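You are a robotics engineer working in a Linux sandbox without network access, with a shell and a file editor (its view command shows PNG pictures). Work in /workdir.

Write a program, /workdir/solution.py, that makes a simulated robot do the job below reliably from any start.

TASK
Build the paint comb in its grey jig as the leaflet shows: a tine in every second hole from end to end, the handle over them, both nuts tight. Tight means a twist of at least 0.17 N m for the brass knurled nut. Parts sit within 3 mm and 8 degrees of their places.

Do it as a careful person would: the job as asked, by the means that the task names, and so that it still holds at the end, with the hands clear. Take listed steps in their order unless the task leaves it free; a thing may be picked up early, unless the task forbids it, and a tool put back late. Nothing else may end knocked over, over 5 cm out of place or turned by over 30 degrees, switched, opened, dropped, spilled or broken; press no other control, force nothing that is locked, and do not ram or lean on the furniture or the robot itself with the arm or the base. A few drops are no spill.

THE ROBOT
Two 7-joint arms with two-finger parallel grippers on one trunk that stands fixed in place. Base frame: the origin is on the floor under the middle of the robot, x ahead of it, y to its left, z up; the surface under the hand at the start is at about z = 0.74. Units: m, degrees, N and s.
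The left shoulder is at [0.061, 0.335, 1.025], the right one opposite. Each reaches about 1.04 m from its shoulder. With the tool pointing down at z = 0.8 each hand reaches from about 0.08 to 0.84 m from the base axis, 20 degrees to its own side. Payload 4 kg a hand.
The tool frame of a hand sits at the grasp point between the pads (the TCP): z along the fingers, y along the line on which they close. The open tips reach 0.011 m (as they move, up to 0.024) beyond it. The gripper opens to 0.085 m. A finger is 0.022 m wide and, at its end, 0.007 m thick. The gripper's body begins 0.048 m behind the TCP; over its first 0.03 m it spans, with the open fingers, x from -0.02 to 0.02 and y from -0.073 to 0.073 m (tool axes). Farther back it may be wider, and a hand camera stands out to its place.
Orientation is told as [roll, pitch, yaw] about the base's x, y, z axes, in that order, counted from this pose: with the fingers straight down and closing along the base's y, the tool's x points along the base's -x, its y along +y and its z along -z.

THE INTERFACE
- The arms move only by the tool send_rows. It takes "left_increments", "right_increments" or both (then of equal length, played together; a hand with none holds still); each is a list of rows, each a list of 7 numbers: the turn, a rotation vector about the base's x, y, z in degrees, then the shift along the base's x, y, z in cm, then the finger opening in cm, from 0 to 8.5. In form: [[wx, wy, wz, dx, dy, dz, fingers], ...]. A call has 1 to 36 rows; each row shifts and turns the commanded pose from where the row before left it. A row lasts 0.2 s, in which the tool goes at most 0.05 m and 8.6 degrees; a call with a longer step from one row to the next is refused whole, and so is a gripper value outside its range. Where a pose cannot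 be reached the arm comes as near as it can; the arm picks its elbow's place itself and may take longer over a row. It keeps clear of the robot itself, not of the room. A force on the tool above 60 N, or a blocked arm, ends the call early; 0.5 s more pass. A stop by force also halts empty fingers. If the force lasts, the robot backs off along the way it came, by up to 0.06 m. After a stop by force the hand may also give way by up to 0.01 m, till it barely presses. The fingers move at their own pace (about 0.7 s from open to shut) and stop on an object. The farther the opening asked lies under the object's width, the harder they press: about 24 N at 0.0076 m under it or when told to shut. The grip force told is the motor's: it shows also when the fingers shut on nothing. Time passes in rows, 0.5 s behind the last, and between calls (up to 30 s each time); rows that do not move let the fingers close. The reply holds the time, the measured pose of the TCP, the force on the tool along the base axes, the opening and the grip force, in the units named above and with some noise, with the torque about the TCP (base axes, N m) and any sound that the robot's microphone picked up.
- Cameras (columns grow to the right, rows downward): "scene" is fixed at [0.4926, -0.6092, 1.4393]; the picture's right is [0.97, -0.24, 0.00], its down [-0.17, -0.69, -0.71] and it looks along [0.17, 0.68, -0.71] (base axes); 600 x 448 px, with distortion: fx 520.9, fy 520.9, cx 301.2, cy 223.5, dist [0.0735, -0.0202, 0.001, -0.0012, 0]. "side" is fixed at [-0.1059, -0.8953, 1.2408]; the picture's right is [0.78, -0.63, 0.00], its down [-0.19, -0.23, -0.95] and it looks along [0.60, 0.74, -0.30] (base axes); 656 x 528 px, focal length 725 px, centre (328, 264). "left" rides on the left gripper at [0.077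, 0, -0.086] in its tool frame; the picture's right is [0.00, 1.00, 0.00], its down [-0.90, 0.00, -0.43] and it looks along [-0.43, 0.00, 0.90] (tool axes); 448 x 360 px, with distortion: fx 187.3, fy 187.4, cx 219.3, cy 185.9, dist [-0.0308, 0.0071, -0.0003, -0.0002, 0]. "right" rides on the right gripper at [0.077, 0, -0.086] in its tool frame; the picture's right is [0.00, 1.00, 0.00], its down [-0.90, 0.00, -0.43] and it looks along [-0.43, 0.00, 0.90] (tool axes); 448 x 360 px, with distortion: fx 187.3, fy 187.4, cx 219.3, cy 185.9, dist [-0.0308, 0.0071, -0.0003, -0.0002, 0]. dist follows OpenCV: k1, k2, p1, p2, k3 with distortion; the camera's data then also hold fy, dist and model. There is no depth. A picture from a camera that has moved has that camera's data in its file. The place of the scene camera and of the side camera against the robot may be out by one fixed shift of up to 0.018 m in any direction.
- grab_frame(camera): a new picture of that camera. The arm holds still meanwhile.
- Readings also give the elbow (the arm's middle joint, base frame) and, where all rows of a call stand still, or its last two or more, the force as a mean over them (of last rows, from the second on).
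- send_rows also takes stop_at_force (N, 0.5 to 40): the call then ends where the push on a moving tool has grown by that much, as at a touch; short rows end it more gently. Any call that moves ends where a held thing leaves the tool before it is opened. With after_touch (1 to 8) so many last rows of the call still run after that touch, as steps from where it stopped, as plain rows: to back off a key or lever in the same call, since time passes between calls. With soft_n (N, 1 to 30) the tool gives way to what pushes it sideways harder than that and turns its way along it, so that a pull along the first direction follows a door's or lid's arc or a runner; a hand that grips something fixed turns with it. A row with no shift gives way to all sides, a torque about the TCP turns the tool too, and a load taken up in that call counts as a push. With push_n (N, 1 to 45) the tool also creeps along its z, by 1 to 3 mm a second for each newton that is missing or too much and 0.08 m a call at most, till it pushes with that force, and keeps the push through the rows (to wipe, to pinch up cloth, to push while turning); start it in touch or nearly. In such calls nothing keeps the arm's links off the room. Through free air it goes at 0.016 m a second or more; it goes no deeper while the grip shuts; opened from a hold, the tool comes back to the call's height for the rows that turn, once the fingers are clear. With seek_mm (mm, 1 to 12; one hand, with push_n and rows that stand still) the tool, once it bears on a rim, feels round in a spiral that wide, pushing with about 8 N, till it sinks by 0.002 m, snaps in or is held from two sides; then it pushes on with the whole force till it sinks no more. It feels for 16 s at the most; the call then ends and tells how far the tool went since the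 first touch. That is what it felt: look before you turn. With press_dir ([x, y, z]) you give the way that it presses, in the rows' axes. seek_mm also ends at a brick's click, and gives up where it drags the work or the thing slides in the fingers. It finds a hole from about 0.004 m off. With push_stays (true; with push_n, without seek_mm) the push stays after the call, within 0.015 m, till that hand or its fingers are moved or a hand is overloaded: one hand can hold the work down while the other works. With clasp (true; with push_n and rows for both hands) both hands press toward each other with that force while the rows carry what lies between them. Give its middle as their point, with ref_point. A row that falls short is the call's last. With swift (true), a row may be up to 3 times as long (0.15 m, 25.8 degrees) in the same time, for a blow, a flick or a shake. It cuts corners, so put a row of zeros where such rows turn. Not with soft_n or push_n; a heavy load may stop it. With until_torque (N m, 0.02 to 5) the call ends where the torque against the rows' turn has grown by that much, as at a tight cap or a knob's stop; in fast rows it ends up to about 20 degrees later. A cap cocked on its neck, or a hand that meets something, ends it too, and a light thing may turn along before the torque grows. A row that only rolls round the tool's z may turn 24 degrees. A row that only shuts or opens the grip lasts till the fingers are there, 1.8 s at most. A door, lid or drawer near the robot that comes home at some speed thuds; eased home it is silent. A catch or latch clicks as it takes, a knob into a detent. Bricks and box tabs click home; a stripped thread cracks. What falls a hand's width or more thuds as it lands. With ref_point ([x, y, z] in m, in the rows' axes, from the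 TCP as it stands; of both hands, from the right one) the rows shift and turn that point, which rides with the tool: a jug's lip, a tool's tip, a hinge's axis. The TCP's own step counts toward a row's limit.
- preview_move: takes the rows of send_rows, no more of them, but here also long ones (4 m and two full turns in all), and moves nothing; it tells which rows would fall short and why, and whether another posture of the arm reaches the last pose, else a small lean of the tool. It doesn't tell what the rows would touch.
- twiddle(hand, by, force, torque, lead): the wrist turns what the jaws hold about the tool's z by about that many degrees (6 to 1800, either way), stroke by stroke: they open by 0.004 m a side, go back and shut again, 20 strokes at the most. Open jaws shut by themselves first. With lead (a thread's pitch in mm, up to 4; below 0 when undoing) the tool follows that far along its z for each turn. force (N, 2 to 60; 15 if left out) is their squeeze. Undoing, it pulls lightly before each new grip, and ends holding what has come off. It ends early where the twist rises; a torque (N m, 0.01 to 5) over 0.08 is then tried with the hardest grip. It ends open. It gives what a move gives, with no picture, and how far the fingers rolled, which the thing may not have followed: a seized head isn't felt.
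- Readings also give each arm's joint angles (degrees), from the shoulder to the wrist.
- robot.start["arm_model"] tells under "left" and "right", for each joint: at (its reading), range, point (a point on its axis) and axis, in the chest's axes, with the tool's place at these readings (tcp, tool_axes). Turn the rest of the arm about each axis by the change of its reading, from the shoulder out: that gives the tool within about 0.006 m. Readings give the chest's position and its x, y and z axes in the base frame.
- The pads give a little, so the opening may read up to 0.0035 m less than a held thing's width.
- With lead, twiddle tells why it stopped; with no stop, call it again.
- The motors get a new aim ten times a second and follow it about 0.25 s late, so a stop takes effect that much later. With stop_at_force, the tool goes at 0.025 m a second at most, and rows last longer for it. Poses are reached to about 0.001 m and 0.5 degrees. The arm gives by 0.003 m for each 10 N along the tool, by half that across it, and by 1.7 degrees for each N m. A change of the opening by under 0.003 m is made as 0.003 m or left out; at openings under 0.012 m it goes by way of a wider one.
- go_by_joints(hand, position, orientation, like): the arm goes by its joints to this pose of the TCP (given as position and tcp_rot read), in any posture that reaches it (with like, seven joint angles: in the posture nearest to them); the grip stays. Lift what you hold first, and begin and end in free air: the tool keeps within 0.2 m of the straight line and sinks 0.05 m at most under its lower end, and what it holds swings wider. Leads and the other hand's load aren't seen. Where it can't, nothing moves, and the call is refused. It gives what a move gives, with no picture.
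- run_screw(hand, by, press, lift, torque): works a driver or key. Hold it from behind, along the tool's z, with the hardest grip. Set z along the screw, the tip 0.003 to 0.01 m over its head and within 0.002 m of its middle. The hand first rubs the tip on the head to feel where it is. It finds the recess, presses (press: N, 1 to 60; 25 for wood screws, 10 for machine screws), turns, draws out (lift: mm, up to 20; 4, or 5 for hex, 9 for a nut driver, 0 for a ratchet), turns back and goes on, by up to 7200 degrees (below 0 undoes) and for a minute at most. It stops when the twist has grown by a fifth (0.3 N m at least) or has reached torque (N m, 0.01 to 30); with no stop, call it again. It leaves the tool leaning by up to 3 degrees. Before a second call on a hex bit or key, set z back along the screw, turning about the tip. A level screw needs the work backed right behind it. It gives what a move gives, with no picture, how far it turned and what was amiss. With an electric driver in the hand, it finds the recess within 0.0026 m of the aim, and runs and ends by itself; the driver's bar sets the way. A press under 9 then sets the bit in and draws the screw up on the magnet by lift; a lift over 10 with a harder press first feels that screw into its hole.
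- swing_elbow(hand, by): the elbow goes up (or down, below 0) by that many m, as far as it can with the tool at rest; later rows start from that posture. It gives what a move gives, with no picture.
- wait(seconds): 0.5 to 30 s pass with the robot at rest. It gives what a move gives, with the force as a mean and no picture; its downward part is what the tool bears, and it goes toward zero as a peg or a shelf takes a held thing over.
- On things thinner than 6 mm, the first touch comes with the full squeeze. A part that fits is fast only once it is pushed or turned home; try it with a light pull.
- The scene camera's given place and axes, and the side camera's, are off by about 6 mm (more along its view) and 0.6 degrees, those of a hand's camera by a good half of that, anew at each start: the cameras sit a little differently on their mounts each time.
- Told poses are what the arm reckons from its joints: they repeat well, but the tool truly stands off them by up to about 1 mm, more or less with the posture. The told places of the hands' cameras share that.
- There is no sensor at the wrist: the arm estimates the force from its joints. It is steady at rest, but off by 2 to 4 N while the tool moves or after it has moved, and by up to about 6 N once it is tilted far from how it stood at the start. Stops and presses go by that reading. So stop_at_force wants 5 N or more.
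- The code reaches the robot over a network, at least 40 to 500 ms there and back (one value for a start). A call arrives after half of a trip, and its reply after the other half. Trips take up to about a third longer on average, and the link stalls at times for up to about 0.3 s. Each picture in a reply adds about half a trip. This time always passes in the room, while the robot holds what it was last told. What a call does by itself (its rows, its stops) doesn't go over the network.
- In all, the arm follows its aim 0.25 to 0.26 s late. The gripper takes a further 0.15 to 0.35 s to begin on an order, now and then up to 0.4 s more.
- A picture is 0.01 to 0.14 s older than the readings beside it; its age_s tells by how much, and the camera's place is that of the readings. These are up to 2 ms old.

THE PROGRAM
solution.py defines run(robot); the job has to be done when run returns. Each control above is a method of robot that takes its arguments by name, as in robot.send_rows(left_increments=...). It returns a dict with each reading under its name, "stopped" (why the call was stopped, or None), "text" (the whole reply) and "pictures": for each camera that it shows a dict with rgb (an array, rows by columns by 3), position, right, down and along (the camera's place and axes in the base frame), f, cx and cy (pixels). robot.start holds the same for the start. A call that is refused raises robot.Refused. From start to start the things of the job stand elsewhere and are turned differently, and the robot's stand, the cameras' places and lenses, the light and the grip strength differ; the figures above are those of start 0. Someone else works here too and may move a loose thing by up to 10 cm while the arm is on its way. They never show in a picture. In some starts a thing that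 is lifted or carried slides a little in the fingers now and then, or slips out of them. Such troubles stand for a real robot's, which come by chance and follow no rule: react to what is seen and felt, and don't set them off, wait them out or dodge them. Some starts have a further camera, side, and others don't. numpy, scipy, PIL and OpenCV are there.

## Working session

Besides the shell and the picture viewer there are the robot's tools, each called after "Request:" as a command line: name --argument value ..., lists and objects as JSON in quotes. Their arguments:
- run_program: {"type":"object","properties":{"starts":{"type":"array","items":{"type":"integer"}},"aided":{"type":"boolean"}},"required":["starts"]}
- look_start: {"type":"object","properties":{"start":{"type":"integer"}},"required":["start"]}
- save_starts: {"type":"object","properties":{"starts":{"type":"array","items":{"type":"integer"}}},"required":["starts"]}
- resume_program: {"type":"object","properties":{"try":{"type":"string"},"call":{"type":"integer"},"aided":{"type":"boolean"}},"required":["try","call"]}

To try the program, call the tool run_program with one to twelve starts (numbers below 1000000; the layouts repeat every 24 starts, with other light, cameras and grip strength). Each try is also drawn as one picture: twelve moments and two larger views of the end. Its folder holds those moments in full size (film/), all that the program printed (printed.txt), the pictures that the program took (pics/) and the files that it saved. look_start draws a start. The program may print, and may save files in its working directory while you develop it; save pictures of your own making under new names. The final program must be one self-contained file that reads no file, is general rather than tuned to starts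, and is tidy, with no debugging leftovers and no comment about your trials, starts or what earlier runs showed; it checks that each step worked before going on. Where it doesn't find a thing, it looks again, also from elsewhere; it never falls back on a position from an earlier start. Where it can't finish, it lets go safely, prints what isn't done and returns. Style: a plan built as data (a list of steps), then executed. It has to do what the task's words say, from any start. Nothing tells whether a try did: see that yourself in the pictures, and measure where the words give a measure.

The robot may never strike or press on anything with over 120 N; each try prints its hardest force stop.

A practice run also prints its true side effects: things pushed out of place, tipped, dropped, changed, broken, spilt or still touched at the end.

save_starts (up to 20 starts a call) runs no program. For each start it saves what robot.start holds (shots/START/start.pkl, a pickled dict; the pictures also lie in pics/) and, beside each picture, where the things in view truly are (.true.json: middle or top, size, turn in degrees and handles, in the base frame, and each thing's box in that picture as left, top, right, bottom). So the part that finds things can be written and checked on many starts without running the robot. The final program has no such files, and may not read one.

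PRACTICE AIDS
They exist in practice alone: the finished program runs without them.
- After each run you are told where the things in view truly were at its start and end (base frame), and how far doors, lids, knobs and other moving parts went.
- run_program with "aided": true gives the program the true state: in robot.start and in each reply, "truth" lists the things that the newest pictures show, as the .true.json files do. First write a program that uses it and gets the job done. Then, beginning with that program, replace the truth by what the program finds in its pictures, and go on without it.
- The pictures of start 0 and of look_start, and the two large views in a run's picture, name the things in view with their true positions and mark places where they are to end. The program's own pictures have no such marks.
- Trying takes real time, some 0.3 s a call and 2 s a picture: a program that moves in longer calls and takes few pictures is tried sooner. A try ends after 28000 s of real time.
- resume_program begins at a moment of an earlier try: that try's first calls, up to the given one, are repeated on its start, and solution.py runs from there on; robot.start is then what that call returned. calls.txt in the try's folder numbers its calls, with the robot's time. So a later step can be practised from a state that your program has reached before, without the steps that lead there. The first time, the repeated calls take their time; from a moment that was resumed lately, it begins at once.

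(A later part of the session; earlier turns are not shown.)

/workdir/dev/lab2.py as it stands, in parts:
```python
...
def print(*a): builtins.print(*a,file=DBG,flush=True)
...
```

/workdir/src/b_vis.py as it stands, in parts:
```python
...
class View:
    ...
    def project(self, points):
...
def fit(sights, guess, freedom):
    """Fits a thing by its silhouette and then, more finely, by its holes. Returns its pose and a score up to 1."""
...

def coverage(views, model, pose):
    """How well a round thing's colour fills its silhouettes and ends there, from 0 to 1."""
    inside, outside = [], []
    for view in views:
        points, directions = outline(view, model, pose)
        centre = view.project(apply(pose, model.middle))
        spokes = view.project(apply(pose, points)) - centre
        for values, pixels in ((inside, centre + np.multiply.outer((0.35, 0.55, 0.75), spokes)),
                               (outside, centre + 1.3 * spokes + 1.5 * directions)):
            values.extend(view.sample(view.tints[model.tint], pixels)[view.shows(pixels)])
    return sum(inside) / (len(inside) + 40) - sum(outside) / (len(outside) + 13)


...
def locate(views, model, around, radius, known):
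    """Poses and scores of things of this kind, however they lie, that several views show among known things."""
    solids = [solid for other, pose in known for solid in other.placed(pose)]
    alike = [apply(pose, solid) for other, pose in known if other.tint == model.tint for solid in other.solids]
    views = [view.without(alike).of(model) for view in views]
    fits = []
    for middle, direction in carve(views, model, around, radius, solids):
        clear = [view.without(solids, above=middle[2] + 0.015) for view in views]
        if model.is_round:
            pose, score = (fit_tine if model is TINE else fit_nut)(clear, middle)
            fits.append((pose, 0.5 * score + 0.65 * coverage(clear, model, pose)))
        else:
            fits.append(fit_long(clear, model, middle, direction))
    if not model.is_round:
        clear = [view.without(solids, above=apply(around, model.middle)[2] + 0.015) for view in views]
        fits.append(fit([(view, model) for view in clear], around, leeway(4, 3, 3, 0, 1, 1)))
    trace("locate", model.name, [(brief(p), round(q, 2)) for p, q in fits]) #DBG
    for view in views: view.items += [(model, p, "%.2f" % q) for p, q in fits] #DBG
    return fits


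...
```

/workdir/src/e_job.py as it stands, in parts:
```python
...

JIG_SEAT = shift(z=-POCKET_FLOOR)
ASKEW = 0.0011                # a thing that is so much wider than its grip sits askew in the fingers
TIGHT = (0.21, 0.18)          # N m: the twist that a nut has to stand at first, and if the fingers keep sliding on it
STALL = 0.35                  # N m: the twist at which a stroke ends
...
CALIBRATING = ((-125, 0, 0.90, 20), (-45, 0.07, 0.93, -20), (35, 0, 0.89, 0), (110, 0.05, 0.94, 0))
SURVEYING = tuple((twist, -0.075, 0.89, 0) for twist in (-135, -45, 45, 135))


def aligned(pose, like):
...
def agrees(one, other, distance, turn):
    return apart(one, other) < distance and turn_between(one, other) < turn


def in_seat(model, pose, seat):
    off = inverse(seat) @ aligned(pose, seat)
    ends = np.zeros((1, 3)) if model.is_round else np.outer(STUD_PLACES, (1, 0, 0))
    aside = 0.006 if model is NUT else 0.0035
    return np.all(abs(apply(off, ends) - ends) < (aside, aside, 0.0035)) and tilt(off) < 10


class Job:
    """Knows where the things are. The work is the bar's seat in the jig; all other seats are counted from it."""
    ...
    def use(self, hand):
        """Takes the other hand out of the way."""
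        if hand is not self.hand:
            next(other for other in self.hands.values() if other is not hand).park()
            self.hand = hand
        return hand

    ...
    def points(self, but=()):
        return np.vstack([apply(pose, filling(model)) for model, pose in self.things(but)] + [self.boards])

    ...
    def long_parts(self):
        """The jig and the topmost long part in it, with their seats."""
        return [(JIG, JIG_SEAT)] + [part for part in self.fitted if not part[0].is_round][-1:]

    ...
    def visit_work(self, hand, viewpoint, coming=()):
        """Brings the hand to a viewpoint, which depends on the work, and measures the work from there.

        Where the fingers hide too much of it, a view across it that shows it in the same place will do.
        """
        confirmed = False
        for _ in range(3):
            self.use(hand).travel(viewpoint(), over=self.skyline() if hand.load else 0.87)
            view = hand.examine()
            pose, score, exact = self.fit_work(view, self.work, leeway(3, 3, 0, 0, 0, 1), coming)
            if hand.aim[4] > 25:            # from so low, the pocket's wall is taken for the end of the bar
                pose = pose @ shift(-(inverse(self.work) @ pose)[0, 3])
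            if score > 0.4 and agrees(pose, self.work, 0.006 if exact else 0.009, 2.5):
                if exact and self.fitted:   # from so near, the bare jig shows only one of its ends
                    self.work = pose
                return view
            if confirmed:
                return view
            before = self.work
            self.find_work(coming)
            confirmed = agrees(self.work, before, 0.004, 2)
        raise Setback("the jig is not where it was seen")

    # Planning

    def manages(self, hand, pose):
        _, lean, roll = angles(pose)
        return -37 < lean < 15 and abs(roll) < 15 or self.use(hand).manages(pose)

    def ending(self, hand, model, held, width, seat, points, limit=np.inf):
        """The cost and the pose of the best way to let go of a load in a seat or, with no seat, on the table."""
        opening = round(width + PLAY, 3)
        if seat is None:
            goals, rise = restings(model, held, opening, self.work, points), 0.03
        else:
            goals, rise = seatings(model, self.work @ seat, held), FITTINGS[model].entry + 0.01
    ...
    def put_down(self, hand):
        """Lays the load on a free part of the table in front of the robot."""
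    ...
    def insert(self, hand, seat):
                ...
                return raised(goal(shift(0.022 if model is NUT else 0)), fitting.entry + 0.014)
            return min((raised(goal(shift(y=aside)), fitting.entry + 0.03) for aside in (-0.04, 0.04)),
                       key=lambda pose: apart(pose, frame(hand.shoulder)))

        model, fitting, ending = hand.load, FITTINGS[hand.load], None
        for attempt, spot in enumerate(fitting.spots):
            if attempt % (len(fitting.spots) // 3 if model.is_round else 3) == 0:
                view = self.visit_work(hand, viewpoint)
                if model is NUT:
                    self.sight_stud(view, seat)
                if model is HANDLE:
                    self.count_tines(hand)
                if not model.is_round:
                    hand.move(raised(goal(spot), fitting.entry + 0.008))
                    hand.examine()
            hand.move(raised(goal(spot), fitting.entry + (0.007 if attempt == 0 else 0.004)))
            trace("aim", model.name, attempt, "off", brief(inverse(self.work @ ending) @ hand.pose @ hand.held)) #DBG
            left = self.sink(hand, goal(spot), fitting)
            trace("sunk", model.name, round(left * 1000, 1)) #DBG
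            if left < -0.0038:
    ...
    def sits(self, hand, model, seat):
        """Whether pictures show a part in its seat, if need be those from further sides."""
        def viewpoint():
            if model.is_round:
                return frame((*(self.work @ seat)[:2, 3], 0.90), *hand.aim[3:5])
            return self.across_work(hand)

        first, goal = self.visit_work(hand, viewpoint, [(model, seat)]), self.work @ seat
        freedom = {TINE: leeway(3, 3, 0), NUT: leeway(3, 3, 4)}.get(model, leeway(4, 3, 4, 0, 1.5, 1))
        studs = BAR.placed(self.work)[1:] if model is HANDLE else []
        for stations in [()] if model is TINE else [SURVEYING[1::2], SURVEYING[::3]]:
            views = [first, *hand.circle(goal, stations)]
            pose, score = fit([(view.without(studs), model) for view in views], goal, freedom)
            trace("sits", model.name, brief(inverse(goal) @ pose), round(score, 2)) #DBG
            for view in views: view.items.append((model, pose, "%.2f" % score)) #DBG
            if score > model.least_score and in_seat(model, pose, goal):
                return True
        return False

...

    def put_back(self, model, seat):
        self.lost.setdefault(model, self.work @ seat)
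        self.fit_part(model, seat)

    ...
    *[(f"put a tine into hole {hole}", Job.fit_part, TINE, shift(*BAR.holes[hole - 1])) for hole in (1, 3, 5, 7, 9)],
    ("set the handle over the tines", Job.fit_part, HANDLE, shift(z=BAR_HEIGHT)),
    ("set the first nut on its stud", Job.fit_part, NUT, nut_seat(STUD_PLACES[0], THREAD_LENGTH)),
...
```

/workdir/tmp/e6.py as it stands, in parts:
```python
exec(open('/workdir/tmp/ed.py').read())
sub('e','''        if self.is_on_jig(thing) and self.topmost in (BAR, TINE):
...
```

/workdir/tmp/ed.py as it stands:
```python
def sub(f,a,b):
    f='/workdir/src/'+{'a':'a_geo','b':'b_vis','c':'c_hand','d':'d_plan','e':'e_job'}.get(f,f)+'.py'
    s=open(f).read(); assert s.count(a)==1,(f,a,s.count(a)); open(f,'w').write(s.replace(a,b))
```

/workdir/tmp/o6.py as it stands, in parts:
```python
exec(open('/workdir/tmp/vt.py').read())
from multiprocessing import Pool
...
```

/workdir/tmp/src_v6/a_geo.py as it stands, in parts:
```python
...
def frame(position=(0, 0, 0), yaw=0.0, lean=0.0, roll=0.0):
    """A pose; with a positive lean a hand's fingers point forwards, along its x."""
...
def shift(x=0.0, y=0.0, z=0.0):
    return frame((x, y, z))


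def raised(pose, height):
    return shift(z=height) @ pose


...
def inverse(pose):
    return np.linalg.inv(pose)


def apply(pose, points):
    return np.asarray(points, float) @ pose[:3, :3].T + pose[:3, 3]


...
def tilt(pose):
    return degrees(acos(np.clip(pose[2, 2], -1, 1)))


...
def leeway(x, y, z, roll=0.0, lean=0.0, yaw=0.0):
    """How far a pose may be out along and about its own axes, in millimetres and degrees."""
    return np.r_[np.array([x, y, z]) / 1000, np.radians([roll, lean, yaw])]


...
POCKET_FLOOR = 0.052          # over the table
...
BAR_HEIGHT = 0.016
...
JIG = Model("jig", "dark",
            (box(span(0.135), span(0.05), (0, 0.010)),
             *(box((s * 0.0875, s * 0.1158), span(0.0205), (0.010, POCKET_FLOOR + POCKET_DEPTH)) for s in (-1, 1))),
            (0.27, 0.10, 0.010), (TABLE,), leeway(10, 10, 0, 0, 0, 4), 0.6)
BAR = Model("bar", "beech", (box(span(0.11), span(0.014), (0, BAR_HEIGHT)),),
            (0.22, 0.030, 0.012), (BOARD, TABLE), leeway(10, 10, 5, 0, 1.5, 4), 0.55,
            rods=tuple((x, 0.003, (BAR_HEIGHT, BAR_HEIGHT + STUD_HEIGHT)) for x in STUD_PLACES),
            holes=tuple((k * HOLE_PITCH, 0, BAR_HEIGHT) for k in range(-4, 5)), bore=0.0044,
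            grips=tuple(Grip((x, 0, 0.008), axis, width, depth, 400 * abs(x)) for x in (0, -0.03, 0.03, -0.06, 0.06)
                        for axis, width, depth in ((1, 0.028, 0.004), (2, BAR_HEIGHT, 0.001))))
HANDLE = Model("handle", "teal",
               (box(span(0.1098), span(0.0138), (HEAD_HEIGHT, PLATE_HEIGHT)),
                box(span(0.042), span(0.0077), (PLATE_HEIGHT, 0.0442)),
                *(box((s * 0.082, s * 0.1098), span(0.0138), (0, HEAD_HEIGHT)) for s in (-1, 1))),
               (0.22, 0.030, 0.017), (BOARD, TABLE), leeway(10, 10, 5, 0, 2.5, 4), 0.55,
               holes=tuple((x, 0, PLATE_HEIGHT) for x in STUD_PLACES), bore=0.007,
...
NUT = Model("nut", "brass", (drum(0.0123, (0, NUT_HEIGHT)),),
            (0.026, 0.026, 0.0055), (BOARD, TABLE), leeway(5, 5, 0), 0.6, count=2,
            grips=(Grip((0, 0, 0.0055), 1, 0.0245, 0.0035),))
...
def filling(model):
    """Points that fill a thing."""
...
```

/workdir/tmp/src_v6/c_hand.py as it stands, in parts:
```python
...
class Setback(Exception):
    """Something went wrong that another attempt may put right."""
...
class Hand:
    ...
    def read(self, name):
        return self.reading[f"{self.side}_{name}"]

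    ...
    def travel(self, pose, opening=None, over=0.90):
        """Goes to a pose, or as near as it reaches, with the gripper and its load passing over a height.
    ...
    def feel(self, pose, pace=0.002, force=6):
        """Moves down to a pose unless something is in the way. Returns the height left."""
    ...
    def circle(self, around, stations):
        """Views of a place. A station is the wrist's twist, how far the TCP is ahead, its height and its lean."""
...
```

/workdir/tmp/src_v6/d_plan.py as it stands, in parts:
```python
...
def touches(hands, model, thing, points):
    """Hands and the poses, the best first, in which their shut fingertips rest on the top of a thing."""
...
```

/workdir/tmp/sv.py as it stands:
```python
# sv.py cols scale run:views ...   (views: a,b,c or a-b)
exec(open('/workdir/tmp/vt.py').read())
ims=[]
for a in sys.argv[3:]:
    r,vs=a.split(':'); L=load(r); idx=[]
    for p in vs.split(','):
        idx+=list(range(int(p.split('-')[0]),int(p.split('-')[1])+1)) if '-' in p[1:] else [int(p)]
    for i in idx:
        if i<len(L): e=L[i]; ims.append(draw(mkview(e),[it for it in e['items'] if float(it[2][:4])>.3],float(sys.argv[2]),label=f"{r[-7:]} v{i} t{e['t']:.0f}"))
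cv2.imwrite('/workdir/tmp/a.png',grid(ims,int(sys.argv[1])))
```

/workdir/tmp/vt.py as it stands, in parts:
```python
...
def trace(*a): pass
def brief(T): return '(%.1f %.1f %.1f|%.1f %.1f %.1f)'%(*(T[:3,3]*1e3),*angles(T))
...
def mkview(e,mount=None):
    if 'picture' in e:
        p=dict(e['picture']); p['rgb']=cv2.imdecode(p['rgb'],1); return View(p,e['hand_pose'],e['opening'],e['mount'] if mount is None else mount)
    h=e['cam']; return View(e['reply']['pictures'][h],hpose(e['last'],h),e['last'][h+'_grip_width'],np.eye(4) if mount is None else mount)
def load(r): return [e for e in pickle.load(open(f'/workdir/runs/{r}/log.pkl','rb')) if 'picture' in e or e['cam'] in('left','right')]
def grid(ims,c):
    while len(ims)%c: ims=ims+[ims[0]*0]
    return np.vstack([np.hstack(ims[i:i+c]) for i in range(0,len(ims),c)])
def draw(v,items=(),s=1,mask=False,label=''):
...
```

View /workdir/tmp/a.png

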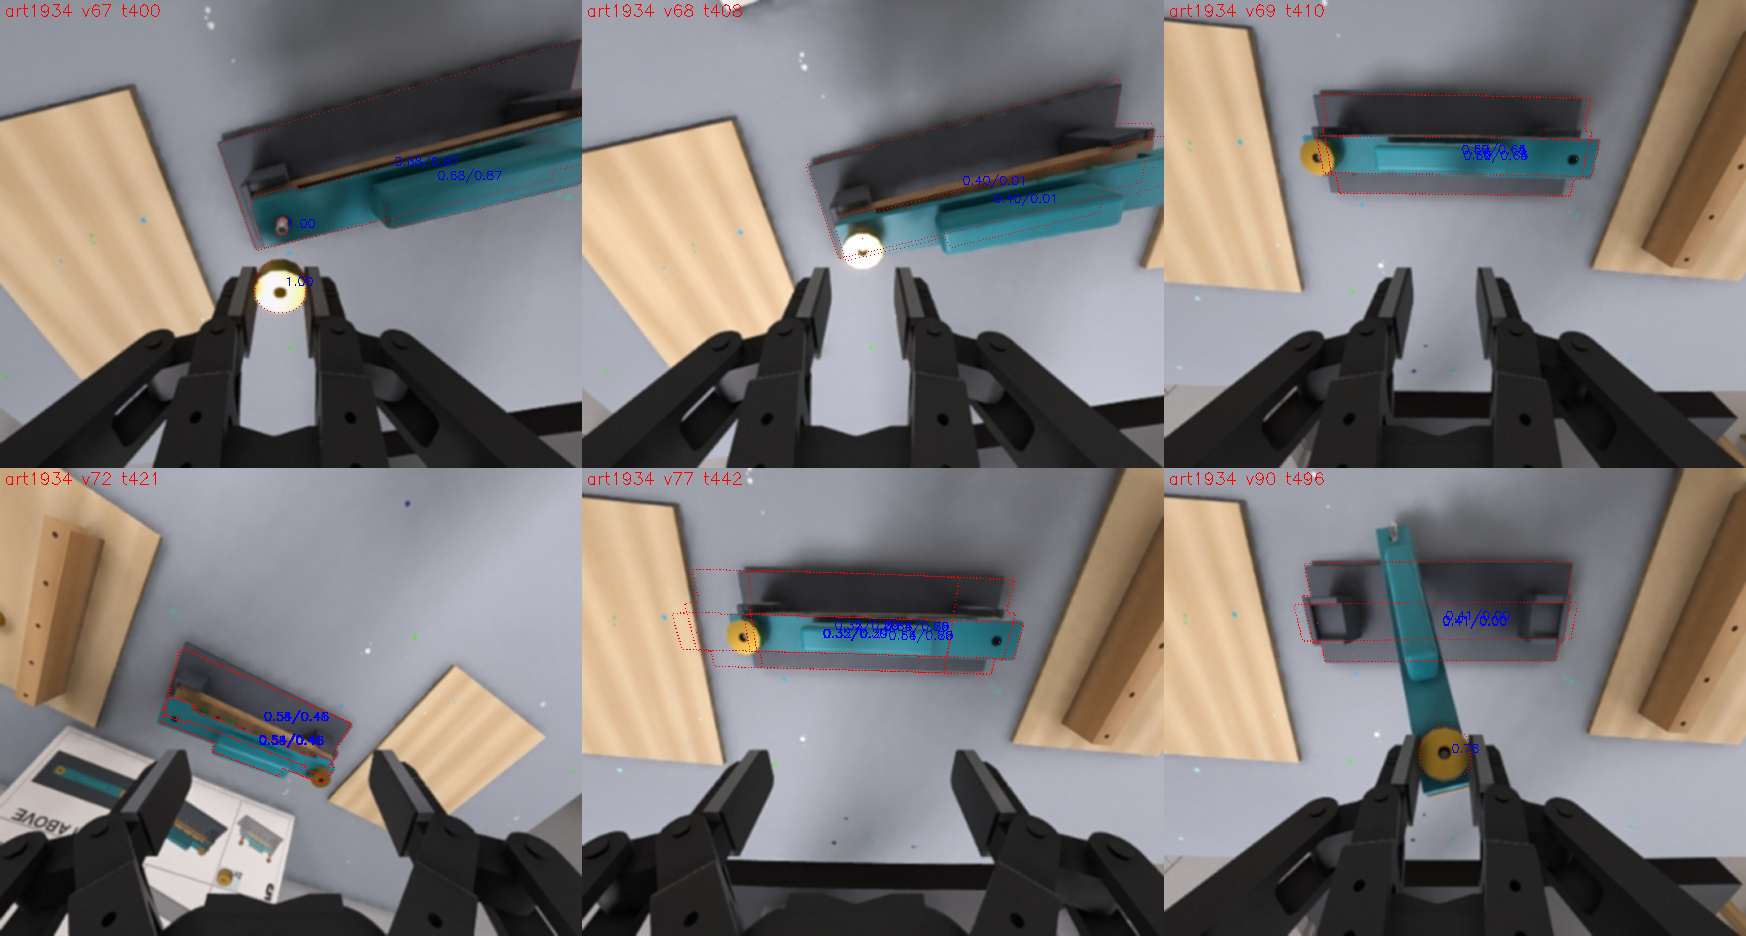

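```bash
cd /workdir && cat > tmp/o8.py <<'E'
exec(open('/workdir/tmp/vt.py').read())
L=load('071_start1934')
W=frame((0.678,0.1495,0.792),-90)
ims=[]
for k in (67,68,72,73,74,79,80,81):
    v=mkview(L[k]); im=draw(v,[],3,label=str(k))
    c=v.project(apply(W,(0,0,0.0))); x,y=np.clip(c*3-(300,170),0,(448*3-600,360*3-340)).astype(int)
    im=im[y:y+340,x:x+600].copy(); cv2.putText(im,str(k),(4,16),0,.55,(0,0,255),1); ims.append(im)
cv2.imwrite('/workdir/tmp/a.png',grid(ims,3))
for ks in ((69,72,73,74),(79,80,81,82)):
    V=[mkview(L[k]) for k in ks]
    for m,seat in ((HANDLE,shift(z=BAR_HEIGHT)),(BAR,shift()),(JIG,JIG_SEAT)):
        best=max((fit([(v,m) for v in V],W@seat@frame((0,0,dz),lean=l),leeway(4,4,5,3,4,2)) for l,dz in((0,0),(5,.008),(-5,.008))),key=lambda e:e[1])
        print(m.name,brief(inverse(W@seat)@best[0]),round(best[1],2))
E
python tmp/o8.py
```

```text
handle (-0.5 1.4 10.8|0.4 5.0 -0.3) 0.81
bar (-0.6 1.9 -2.5|1.0 -1.1 -1.4) 0.25
jig (-1.1 0.8 1.2|0.2 0.5 -0.7) 0.49
handle (-0.1 1.4 10.4|0.3 5.2 -1.1) 0.78
bar (0.2 0.7 0.4|0.4 -0.6 -0.9) 0.34
jig (0.5 2.5 -1.2|0.4 -0.5 1.3) 0.37
```

View /workdir/tmp/a.png

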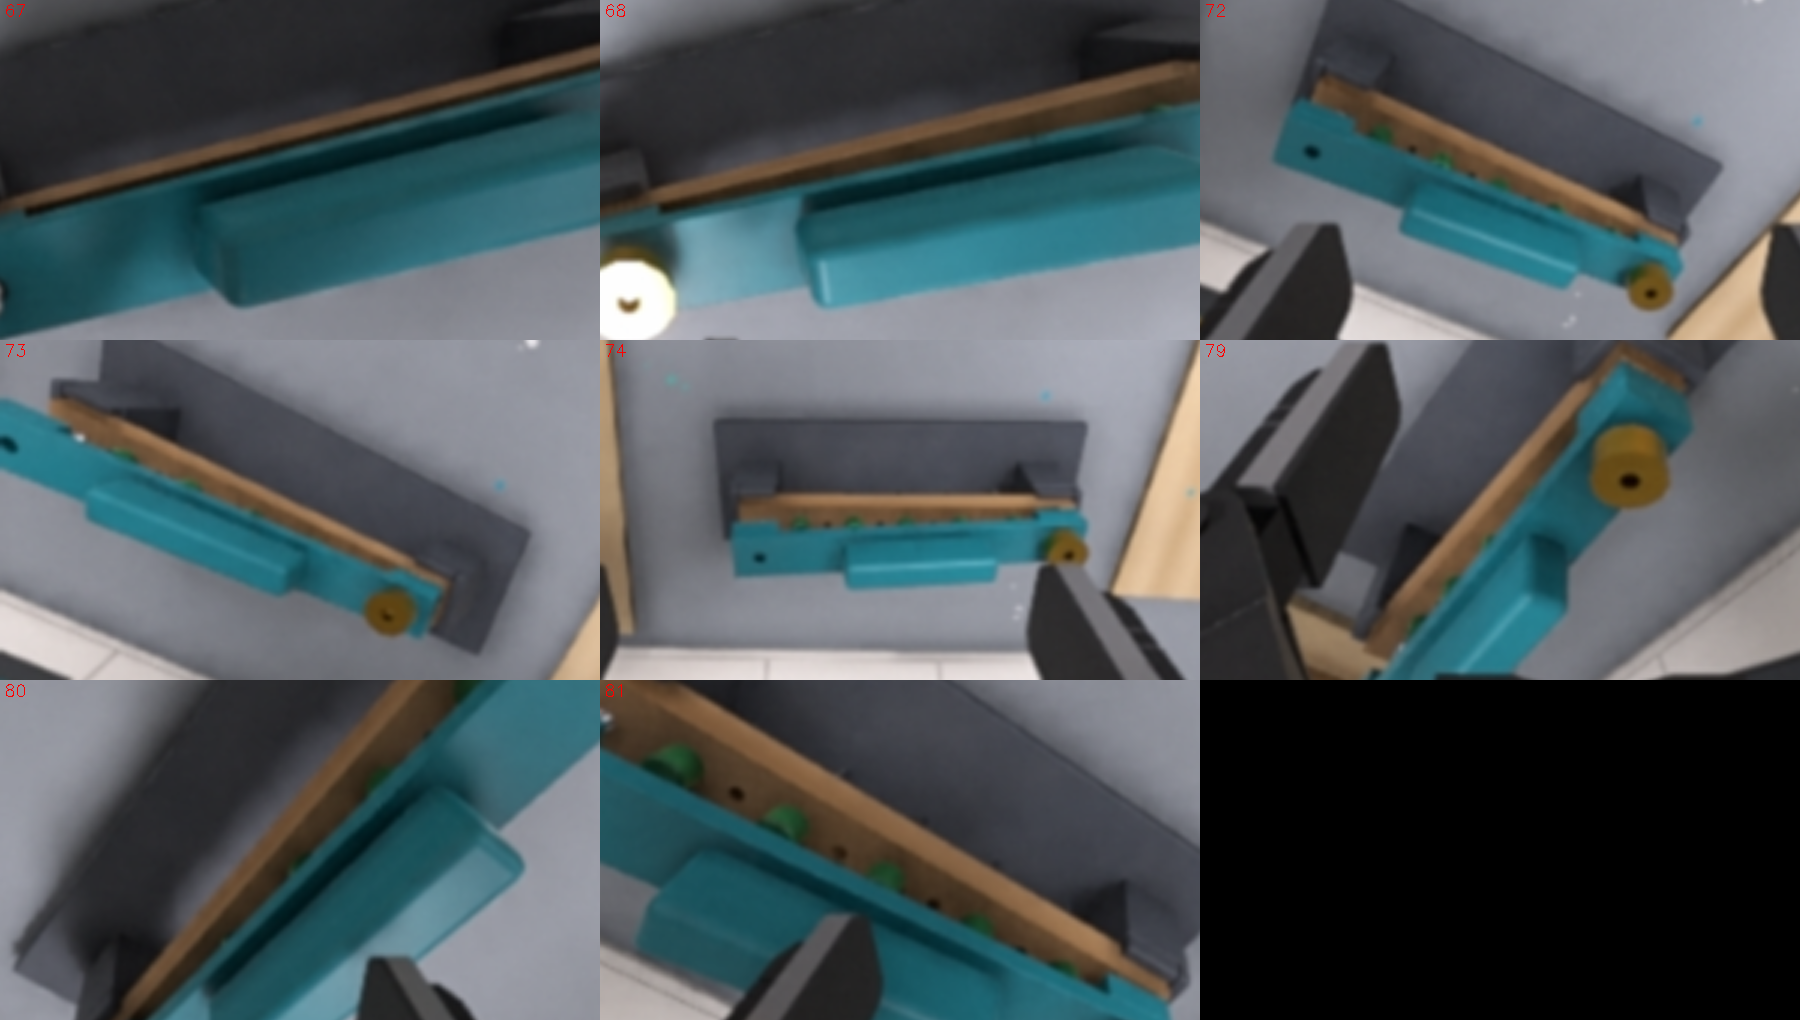

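```bash
cd /workdir && grep -E "sits nut|SETBACK tighten|rolled|STEP 1[0-3]| work " runs/071_start1941/debug.txt | awk '$1>380' | sed -E 's/e\[.*j7//' | cut -c1-140 | sed -n 1,32p; grep -n "def touches" -A24 src/d_plan.py; grep -n "def circle" -A16 src/c_hand.py; grep -n "def feel" -A20 src/c_hand.py
```

```text
 388.0 #199 work (630.2 149.5 792.0|-90.8 0.0 0.0) 0.93 0.89 (-0.2 0.7 0.0|-0.5 0.0 0.0)
 411.4 #214 work (628.6 149.9 792.0|-90.4 0.0 0.0) 0.81 0.0 (-0.4 -1.6 0.0|0.4 0.0 0.0)
 422.4 #218 STEP 10 set the first nut on its stud
 437.6 #227 work (627.5 151.4 792.0|-90.3 0.0 0.0) 0.68 0.76 (-1.9 -2.7 0.0|0.5 0.0 0.0)
 455.4 #240 work (627.4 149.9 792.0|-90.3 0.0 0.0) 0.55 0.75 (0.7 -1.0 0.0|0.0 0.0 0.0)
 464.5 #244 sits nut (-0.8 0.9 0.1|-0.0 0.0 0.0) 0.53
 474.5 #248 sits nut (-0.2 0.6 0.4|-0.0 0.0 0.0) 0.62
 474.5 #248 STEP 11 tighten the first nut
 483.0 #250 work (627.2 149.3 792.0|-90.6 0.0 0.0) 0.82 0.61 (0.7 -0.2 0.0|-0.3 0.0 0.0)
 615.1 #298    l 0 (628.1 243.5 853.2|156.3 0.2 -0.2)  7.8   [fingers rolled: 30.0, strokes: 1]
 644.4 #305    l 0 (629.4 243.7 853.0|-176.0 0.1 -0.2)  14.7   [fingers rolled: 1.0, strokes: 2, stopped: the twist at the wrist rose to the
 654.7 #313 work (627.7 150.8 792.0|-91.0 0.0 0.0) 0.57 0.72 (-1.5 0.5 0.0|-0.4 0.0 0.0)
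 663.8 #317 sits nut (0.2 0.1 0.5|-0.0 0.0 0.0) 0.58
 673.8 #321 sits nut (0.9 -0.0 0.6|-0.0 0.0 0.0) 0.56
 673.8 #321 SETBACK tighten the first nut the nut is tight, but not down on the handle 
 682.3 #323 work (627.3 149.5 792.0|-91.0 0.0 0.0) 0.81 0.56 (1.3 -0.3 0.0|-0.0 0.0 0.0)
 721.4 #337    l 0 (629.0 243.7 854.0|-174.2 -0.0 0.1)  13.8   [fingers rolled: 0.0, strokes: 2, stopped: the twist at the wrist rose to the
 729.5 #344 work (627.1 150.8 792.0|-91.3 0.0 0.0) 0.62 0.79 (-1.3 -0.3 0.0|-0.3 0.0 0.0)
 738.6 #348 sits nut (0.3 -0.1 0.2|0.0 0.0 0.0) 0.54
 748.6 #352 sits nut (0.9 -0.2 0.4|0.0 0.0 0.0) 0.59
 748.6 #352 SETBACK tighten the first nut the nut is tight, but not down on the handle 
 757.1 #354 work (627.0 149.8 792.0|-91.2 0.0 0.0) 0.8 0.58 (1.0 -0.0 0.0|0.1 0.0 0.0)
 792.2 #367    l 0 (628.1 244.3 852.6|-176.5 0.2 -0.1)  -21.3   [fingers rolled: 2.0, strokes: 2, stopped: the twist at the wrist rose to th
 800.6 #374 work (627.2 151.1 792.0|-91.3 0.0 0.0) 0.62 0.81 (-1.3 0.1 0.0|-0.2 0.0 0.0)
 809.7 #378 sits nut (0.1 -0.1 0.5|-0.0 0.0 0.0) 0.59
 819.7 #382 sits nut (0.6 -0.3 0.4|-0.0 0.0 0.0) 0.61
 819.7 #382 STEP 12 set the second nut on its stud
 875.0 #409 work (628.3 150.0 792.0|-90.8 0.0 0.0) 0.73 0.79 (1.1 1.1 0.0|0.6 0.0 0.0)
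 895.3 #423 work (628.7 150.5 792.0|-90.5 0.0 0.0) 0.82 0.82 (-0.2 -1.0 0.0|0.3 0.0 0.0)
 906.6 #427 sits nut (0.1 0.8 1.0|-0.0 0.0 0.0) 0.81
 906.6 #427 STEP 13 tighten the second nut
 910.8 #429 work (629.8 150.5 792.0|-90.4 0.0 0.0) 0.84 0.82 (-0.0 1.1 0.0|0.0 0.0 0.0)
139:def touches(hands, model, thing, points):
140-    """Hands and the poses, the best first, in which their shut fingertips rest on the top of a thing."""
141-    body = apply(thing, filling(model))
142-    top = body[body[:, 2] > body[:, 2].max() - 0.0025]
143-    inner = top[np.argsort(np.linalg.norm(top - body.mean(0), axis=1))[:max(len(top) // 4, 5)]]
144-    spot = np.r_[inner.mean(0)[:2], body[:, 2].max()]
145-    poses = [frame(spot, yaw) @ grasp(FINGERTIPS, lean) for yaw in range(0, 360, 15) for lean in range(-70, 31, 10)]
146-    options = [(steepness(pose) + stance(hand, pose, 0.0, 0.02, points), hand, pose)
147-               for hand, pose in product(hands, poses)]
148-    return [(hand, pose) for cost, hand, pose in sorted(options, key=lambda option: option[0]) if cost < np.inf]
252:    def circle(self, around, stations):
253-        """Views of a place. A station is the wrist's twist, how far the TCP is ahead, its height and its lean."""
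254-        if self.twist(self.aimed) * self.winding > 0:
255-            stations = stations[::-1]
256-        views = []
257-        for twist, ahead, height, lean in stations:
258-            place = frame((*around[:2, 3], height), self.free_yaw(around[:3, 3]) + twist * self.winding)
259-            self.travel(place @ frame((ahead, 0, 0), lean=lean), 0.085, 0.87)
260-            views.append(self.look())
261-        return views
262-
263-    def park(self):
264-        """Takes the hand away from the table, and the arm back into its usual posture."""
265-        position = np.array([0.41, 0.48 * self.outwards, 1.02])
266-        pose = frame(position, self.free_yaw(position) + np.clip(self.twist(self.pose), -120, 120))
267-        if apart(self.pose, pose) > 0.01:
268-            self.travel(pose)
218:    def feel(self, pose, pace=0.002, force=6):
219-        """Moves down to a pose unless something is in the way. Returns the height left."""
220-        for _ in range(4):
221-            before = self.pose[2, 3]
222-            stopped = self.send(self.rows_to(pose, pace), stop_at_force=force)
223-            if not stopped or before - self.pose[2, 3] < 0.001:
224-                break
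225-        return self.pose[2, 3] - pose[2, 3]
226-
227-    def rise(self, height, pace=0.015):
228-        self.run(self.rows_to(raised(self.aimed, height), pace))
229-
230-    def back_off(self, distance):
231-        self.run(self.rows_to(self.nearest(self.aimed @ shift(z=distance)), 0.015))
232-
233-    def shut_on(self, grip):
234-        """Shuts the fingers. Returns whether they stopped at the grip's width."""
235-        self.opening = max(grip.width - 0.010, 0.0)
236-        self.run(self.still())
237-        self.width = self.read("grip_width")
238-        return -0.003 < self.width - grip.width < 0.005
```

```bash
cd /workdir && V=$(grep "   view " runs/071_start1941/debug.txt | awk '$1>=654 && $1<=674 {printf "%s,", $4}'); echo $V; python tmp/sv.py 3 1.3 071_start1941:${V%,}; grep -E "mount" runs/071_start1941/debug.txt | cut -c1-150
```

```text
82,83,84,85,86,
  19.1 #11 mount right (-1.1 -0.4 -2.1|0.2 -0.1 0.2) 0.2 20 tine (629.9 -89.5 799.0|-0.0 0.0 0.0)
  44.3 #22 mount left (1.7 2.0 0.9|0.5 0.1 -0.1) 0.55 4 bar (646.8 329.0 746.4|172.6 2.1 -0.0)
 607.2 #296    l 14 (629.6 243.5 853.8|-176.8 -0.3 -0.5) e[0.6 0.5 1.8 152.2 -0.3 -0.5] F [-0.5, 2.2, 1.7] Tz 0.08 w 0.0248 26.9 j7 -17.1   [stopped i
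 693.7 #330    l 14 (629.2 243.2 853.3|-57.4 -0.0 -0.4) e[0.2 0.2 1.3 -88.4 -0.0 -0.4] F [-0.4, 1.9, 0.8] Tz 0.04 w 0.0248 26.4 j7 -99.2   [stopped in
 769.1 #360    l 14 (629.0 244.3 853.5|-145.6 -0.2 0.0) e[0.0 0.3 1.5 -176.6 -0.2 0.0] F [-0.3, 1.0, 1.3] Tz 0.09 w 0.0244 27.2 j7 -42.7   [stopped in
 776.6 #365    l 14 (628.6 244.0 851.8|-87.3 -0.5 -0.1) e[0.6 0.0 -0.2 -118.3 -0.5 -0.1] F [-0.5, 0.8, 0.8] Tz -0.02 w 0.0248 26.7 j7 -77.4   [stopped
1045.5 #475    r 14 (629.7 56.0 852.6|-17.1 0.3 0.3) e[-0.3 0.0 0.6 -91.6 0.3 0.3] F [-1.7, 1.3, -0.6] Tz -0.04 w 0.0248 27.2 j7 115.6   [stopped in r
```

View /workdir/tmp/a.png

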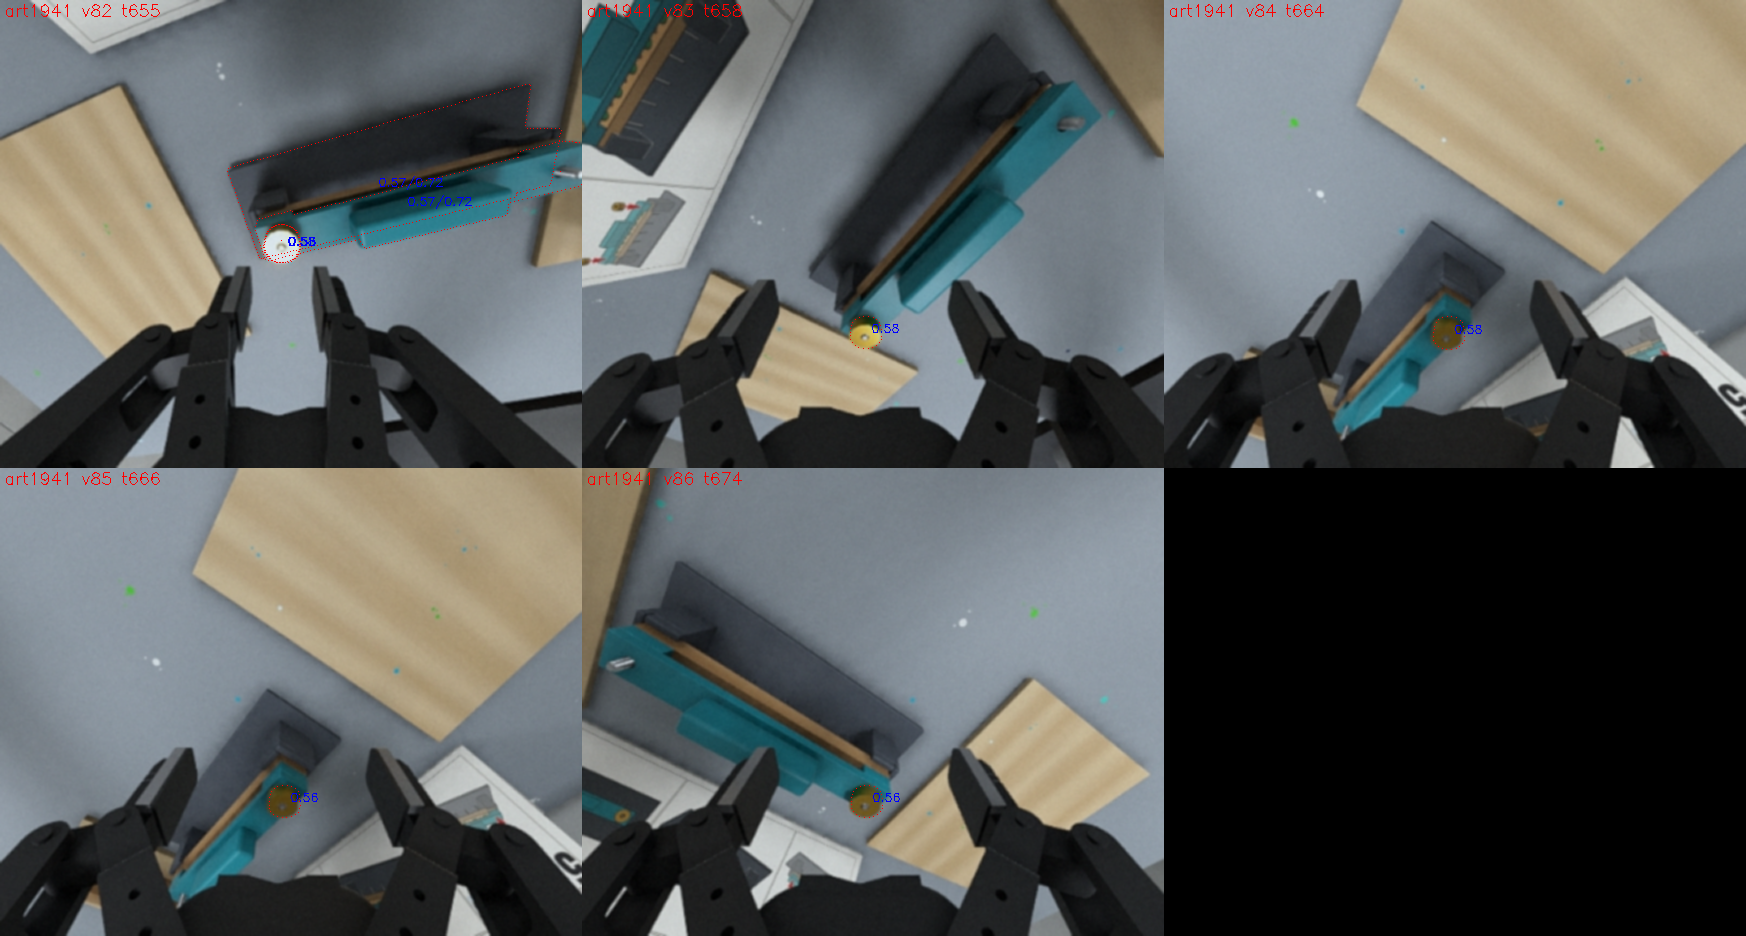

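```bash
cd /workdir && python - <<'E'
import glob,re
n=bad=inex=0
for r in sorted(glob.glob('runs/07[01]_*')+glob.glob('runs/06[35]_*')):
    if '1934' in r: continue
    try: L=open(r+'/debug.txt').read().split('\n')
    except: continue
    on=False; last=None
    for l in L:
        if 'STEP 10' in l: on=True
        m=re.match(r'\s*(\S+) #(\d+) work \(.*?\) (\S+) (\S+) ',l)
        if on and m and m.group(2)!=last:
            last=m.group(2); n+=1
            if float(m.group(3))<=.4 or float(m.group(4))<=.5: inex+=1; print(r[5:],m.group(1),m.group(3),m.group(4),end=' | ')
print(); print(n,inex)
E
grep -n "def travel" -A32 src/c_hand.py; grep -n "def look" -A10 src/c_hand.py | head -14; grep -n "^def stance" -A14 src/d_plan.py;  grep -n "FINGERTIPS =" src/*.py
```

```text
063_start1450 545.0 0.42 0.48 | 063_start1450 908.8 0.46 0.48 | 063_start1453 328.2 0.64 0.26 | 063_start1454 308.9 0.36 0.88 | 063_start1458 306.6 0.93 0.0 | 063_start1469 481.2 0.61 0.39 | 063_start1469 528.8 0.59 0.48 | 063_start1474 938.8 0.45 0.47 | 065_start1680 315.9 0.78 0.34 | 065_start1684 1575.1 0.62 0.28 | 065_start1688 518.4 0.45 0.45 | 065_start1688 842.3 0.64 0.39 | 065_start1690 487.6 0.52 0.46 | 065_start1690 519.5 0.52 0.48 | 065_start1690 818.9 0.52 0.41 | 065_start1691 369.2 0.72 0.45 | 065_start1691 377.9 0.9 0.0 | 065_start1693 352.2 0.58 0.34 | 065_start1695 335.1 0.54 0.23 | 065_start1695 343.2 0.62 0.0 | 065_start1697 713.6 0.64 0.5 | 070_start1920 395.2 0.76 0.33 | 070_start1922 403.6 0.66 0.39 | 070_start1922 411.5 0.69 0.0 | 070_start1923 676.3 0.61 0.42 | 070_start1923 686.6 0.61 0.32 | 070_start1923 978.9 0.92 0.16 | 070_start1924 486.9 0.51 0.19 | 070_start1924 496.5 0.66 0.0 | 070_start1924 1079.2 0.62 0.42 | 070_start1925 296.4 0.6 0.4 | 070_start1925 304.8 0.71 0.5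 | 070_start1925 513.6 0.62 0.45 | 070_start1926 339.7 0.63 0.4 | 070_start1926 528.0 0.62 0.47 | 070_start1926 562.4 0.38 0.94 | 070_start1927 419.6 0.52 0.34 | 070_start1927 427.3 0.66 0.0 | 070_start1927 937.3 0.64 0.45 | 070_start1928 335.3 0.55 0.4 | 070_start1928 524.3 0.44 0.41 | 070_start1928 815.6 0.68 0.46 | 071_start1933 333.6 0.95 0.0 | 071_start1935 558.4 0.61 0.4 | 071_start1938 367.2 0.72 0.49 | 071_start1938 379.8 0.93 0.28 | 071_start1939 777.3 0.6 0.47 | 071_start1940 1369.1 0.53 0.47 | 071_start1942 449.0 0.64 0.4 | 071_start1942 618.8 0.6 0.4 | 
387 50
200:    def travel(self, pose, opening=None, over=0.90):
201-        """Goes to a pose, or as near as it reaches, with the gripper and its load passing over a height.
202-
203-        Returns whether the arm came about as near as it was expected to.
204-        """
205-        way = [self.aimed, pose, pose]
206-        if apart(self.aimed, pose) > 0.02 or turn_between(self.aimed, pose) > 20:
207-            if not self.load and underside(self.aimed, self.opening) < TABLE + POCKET_FLOOR:
208-                self.back_off(0.06)         # the fingers may be under something
209-            cruise = over + max(self.hang(self.aimed), self.hang(pose))
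210-            way[:2] = [raised(end, max(cruise - end[2, 3], 0)) for end in (self.aimed, pose)]
211-        rows = []
212-        for point in way:
213-            rows += self.rows_to(self.nearest(point), keep_in_reach=True)
214-            self.opening = self.opening if opening is None else opening
215-        self.run(rows + self.still(2))
216-        return self.resync(2.0) < 20
217-
218-    def feel(self, pose, pace=0.002, force=6):
219-        """Moves down to a pose unless something is in the way. Returns the height left."""
220-        for _ in range(4):
221-            before = self.pose[2, 3]
222-            stopped = self.send(self.rows_to(pose, pace), stop_at_force=force)
223-            if not stopped or before - self.pose[2, 3] < 0.001:
224-                break
225-        return self.pose[2, 3] - pose[2, 3]
226-
227-    def rise(self, height, pace=0.015):
228-        self.run(self.rows_to(raised(self.aimed, height), pace))
229-
230-    def back_off(self, distance):
231-        self.run(self.rows_to(self.nearest(self.aimed @ shift(z=distance)), 0.015))
232-
54:    def look(self):
55-        picture = self.robot.grab_frame(camera=self.side)["pictures"][self.side]
56-        return View(picture, self.pose, self.read("grip_width"), self.mount)
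57-
58-    def examine(self):
59-        """Measures whether the load has slid in the fingers. Returns the view, with the load left out."""
60-        view = self.look()
61-        if self.load:
62-            before = self.pose @ self.held
63-            freedom = leeway(0, 0.5, 4) if self.load.is_round else leeway(5, 0.7, 3, 0, 4, 0.7)
64-            pose, score = recheck(view, self.load, before, freedom)
--
245:    def lookouts(self):
246-        """Poses from which the camera overlooks the table."""
73:def stance(hand, pose, opening, rise, points):
74-    """The cost of having a hand at a pose, and rising from there, among these points of things."""
75-    if tilt(pose) > STEEPEST or not (hand.reaches(pose) and hand.reaches(raised(pose, rise))):
76-        return np.inf
77-    room = 1000 * clearance(pose, opening, points)
78-    strain = 1000 * np.linalg.norm(hand.shortfall(raised(pose, rise), spare=0.008))
79-    return (hand.twist(pose) / 50) ** 2 + 0.25 * (10 - room) ** 2 + 0.3 * strain ** 2 if room > 1 else np.inf
80-
81-
82-def seatings(model, seat, held):
83-    """The poses, with their costs, in which a thing that is held so can be let go in its seat."""
84-    if abs(held[1, 2]) > 0.1:
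85-        return []
86-    turns = range(0, 360, 15 if model.is_round else 180)
87-    poses = [raised(seat, FITTINGS[model].fall) @ frame(yaw=turn) for turn in turns]
src/d_plan.py:6:FINGERTIPS = Grip((0, 0, 0), 1, 0.0, 0.0001)
```

```bash
cd /workdir && python - <<'E'
exec(open('tmp/ed.py').read())
sub('e','''SURVEYING = tuple((twist, -0.075, 0.89, 0) for twist in (-135, -45, 45, 135))
''','''SURVEYING = tuple((twist, -0.075, 0.89, 0) for twist in (-135, -45, 45, 135))
OVERLOOKING = tuple((twist, -0.05, 0.94, 0) for twist in (-120, 0, 120))
''')
sub('e','''    aside = 0.006 if model is NUT else 0.0035
''','''    aside = 0.012 if model is NUT else 0.0035   # a nut that lies beside its stud is farther off
''')
sub('e','''        confirmed = False
        for _ in range(3):
''','''        confirmed, has_handle = False, self.long_parts()[-1][0] is HANDLE
        for _ in range(3):
''')
sub('e','''            if score > 0.4 and agrees(pose, self.work, 0.006 if exact else 0.009, 2.5):
''','''            least = 0.5 if has_handle and not exact else 0.4
            if score > least and agrees(pose, self.work, 0.006 if exact else 0.009, 2.5):
''')
sub('e','''                return view
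            before = self.work
''','''                return view
            if has_handle:
                self.check_handle(hand)
            before = self.work
''')
sub('e','''        raise Setback("the jig is not where it was seen")
''','''        raise Setback("the jig is not where it was seen")

    def check_handle(self, hand):
        """Has the handle pressed down if it is seen to have risen on its studs."""
        seat = self.work @ HANDLE_SEAT
        sights = [(view, HANDLE) for view in hand.circle(seat, OVERLOOKING)]
        pose, score = max((fit(sights, seat @ frame((0, 0, 0.008), lean=lean), leeway(4, 4, 5, 2, 3, 2))
                           for lean in (-4, 4)), key=lambda entry: entry[1])
        trace("handle", brief(inverse(seat) @ pose), round(score, 2)) #DBG
        for view, _ in sights: view.items.append((HANDLE, pose, "%.2f" % score)) #DBG
        if score > HANDLE.least_score and pose[2, 3] - seat[2, 3] > 0.003 and tilt(pose) > 1.5:
            self.repairs.append(("press the handle down", Job.press_down, pose))
            raise Setback("the handle sticks on its studs")
''')
sub('e','''    def put_back(self, model, seat):''','''    def press_down(self, handle):
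        """Presses the shut fingertips on the raised handle."""
        if self.hand.load:
            self.put_down(self.hand)
        rise = max(apply(handle, filling(HANDLE))[:, 2]) - max(apply(self.work @ HANDLE_SEAT, filling(HANDLE))[:, 2])
        for hand, pose in touches(self.hands.values(), HANDLE, handle, self.points())[:1]:
            self.use(hand).travel(raised(pose, 0.02), 0.0)
            hand.feel(raised(pose, -rise - 0.003), force=10)
            hand.rise(rise + 0.02)

    def put_back(self, model, seat):''')
sub('e','''JIG_SEAT = shift(z=-POCKET_FLOOR)
''','''JIG_SEAT = shift(z=-POCKET_FLOOR)
HANDLE_SEAT = shift(z=BAR_HEIGHT)
''')
sub('e','''Job.fit_part, HANDLE, shift(z=BAR_HEIGHT)),''','''Job.fit_part, HANDLE, HANDLE_SEAT),''')
sub('c','''lean=lean), 0.085, 0.87)''','''lean=lean), None if self.load else 0.085, 0.87)''')
sub('e','''            trace("sits", model.name, brief(inverse(goal) @ pose), round(score, 2)) #DBG
''','''            if model is NUT:
                score = max(score, with_coverage(score, views, model, pose))
            trace("sits", model.name, brief(inverse(goal) @ pose), round(score, 2)) #DBG
''')
sub('b','''            fits.append((pose, 0.5 * score + 0.65 * coverage(clear, model, pose)))''','''            fits.append((pose, with_coverage(score, clear, model, pose)))''')
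sub('b','''def coverage(views, model, pose):
    """How well a round thing's colour fills its silhouettes and ends there, from 0 to 1."""''','''def with_coverage(score, views, model, pose):
    """Blends the score of a round thing's edges with how well its colour fills its silhouettes and ends there."""''')
sub('b','''    return sum(inside) / (len(inside) + 40) - sum(outside) / (len(outside) + 13)''','''    return 0.5 * score + 0.65 * (sum(inside) / (len(inside) + 40) - sum(outside) / (len(outside) + 13))''')
E
grep -n "coverage" src/*.py | cut -c1-110; sed -n 1,36p src/c_hand.py | grep -n "def __init__" -A18; grep -n "def resync" -A10 src/c_hand.py
cat > tmp/o9.py <<'E'
exec(open('/workdir/tmp/vt.py').read())
L=load('071_start1941')
for ks in ((82,83,84),(82,85,86)):
    V=[mkview(L[k]) for k in ks]; g=[it[1] for it in L[ks[1]]['items'] if it[0]=='nut'][0]
    p,s=fit([(v,NUT) for v in V],g,leeway(3,3,4)); print(brief(p),s,with_coverage(s,V,NUT,p))
    g2=g@shift(0.188); p,s=fit([(v,NUT) for v in V],g2,leeway(3,3,4)); print(' none',brief(p),s,with_coverage(s,V,NUT,p))
E
python tmp/o9.py; sed -n 246,251p runs/071_start1934/calls.txt | cut -c1-120
```

```text
src/b_vis.py:367:def with_coverage(score, views, model, pose):
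src/b_vis.py:463:            fits.append((pose, with_coverage(score, clear, model, pose)))
src/e_job.py:562:                score = max(score, with_coverage(score, views, model, pose))
8:    def __init__(self, model, pose):
9-        super().__init__(f"the {model.name} slipped out of the fingers")
10-        self.model, self.pose = model, pose
11-
12-
13-class Hand:
14-    """One arm. Its aim is the commanded x, y, z, yaw, lean and roll, with the yaw not wrapped."""
15-
16-    REACH = 0.718             # from the shoulder to the wrist
17-    WRIST = 0.3095            # from the wrist to the TCP
18-    POSTURE = [0, 30, 0, 90, 0, 70, 0]
19-    GRID = np.array([0.001, 0.001, 0.001, 0.5, 0.5, 0.5])
20-
21:    def __init__(self, robot, side):
22-        self.robot, self.side, self.reading = robot, side, robot.start
23-        self.outwards = 1 if side == "left" else -1
24-        self.shoulder = np.array([0.061, 0.335 * self.outwards, 1.025])
25-        roll_axis = robot.start["arm_model"][side]["axis"][-1][2]
26-        self.winding = -np.sign(roll_axis * self.read("joint angles")[-1])
27-        self.opening = 0.085
28-        self.mount = np.eye(4)
29-        self.load = self.held = None          # the model in the fingers, and its pose in the hand's frame
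30-        self.width = 0.0                      # at which the fingers last stopped
31-        self.asked = []                       # steep poses, and whether the arm can take them up
32-        self.missed = []                      # poses short of which the arm has got stuck
33-        self.aim = np.zeros(6)
34-        self.resync()
35-
36-    def read(self, name):
117:    def resync(self, slack=0.0):
118-        """Takes over those parts of the measured pose that are off by more than slack steps of the grid.
119-
120-        Returns the largest of these errors.
121-        """
122-        error = np.r_[self.pose[:3, 3], angles(self.pose)] - self.aim
123-        error[3] = wrap(error[3])
124-        if abs(error[3]) > 20:              # a turn was cut short, perhaps by more than half a round
125-            error[3] = self.aim_for(self.pose)[3] - self.aim[3]
126-        steps = np.round(error / self.GRID) * (abs(error / self.GRID) > slack)
127-        self.aim = self.aim + steps * self.GRID
(629.5 244.4 827.5|-91.0 0.0 0.0) 0.5854757363848271 0.7842846480634005
 none (626.2 56.5 827.5|-91.0 0.0 0.0) 0.0 0.0036385050043463707
(629.3 243.9 827.6|-91.0 0.0 0.0) 0.5258853326161016 0.7596571390787417
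 none (626.0 55.9 827.6|-91.0 0.0 0.0) 0.0 0.005833254661411047
246 403.5 s send_rows
247 404.3 s send_rows
248 405.8 s send_rows
249 406.8 s send_rows
250 407.9 s send_rows
251 408.0 s grab_frame
```

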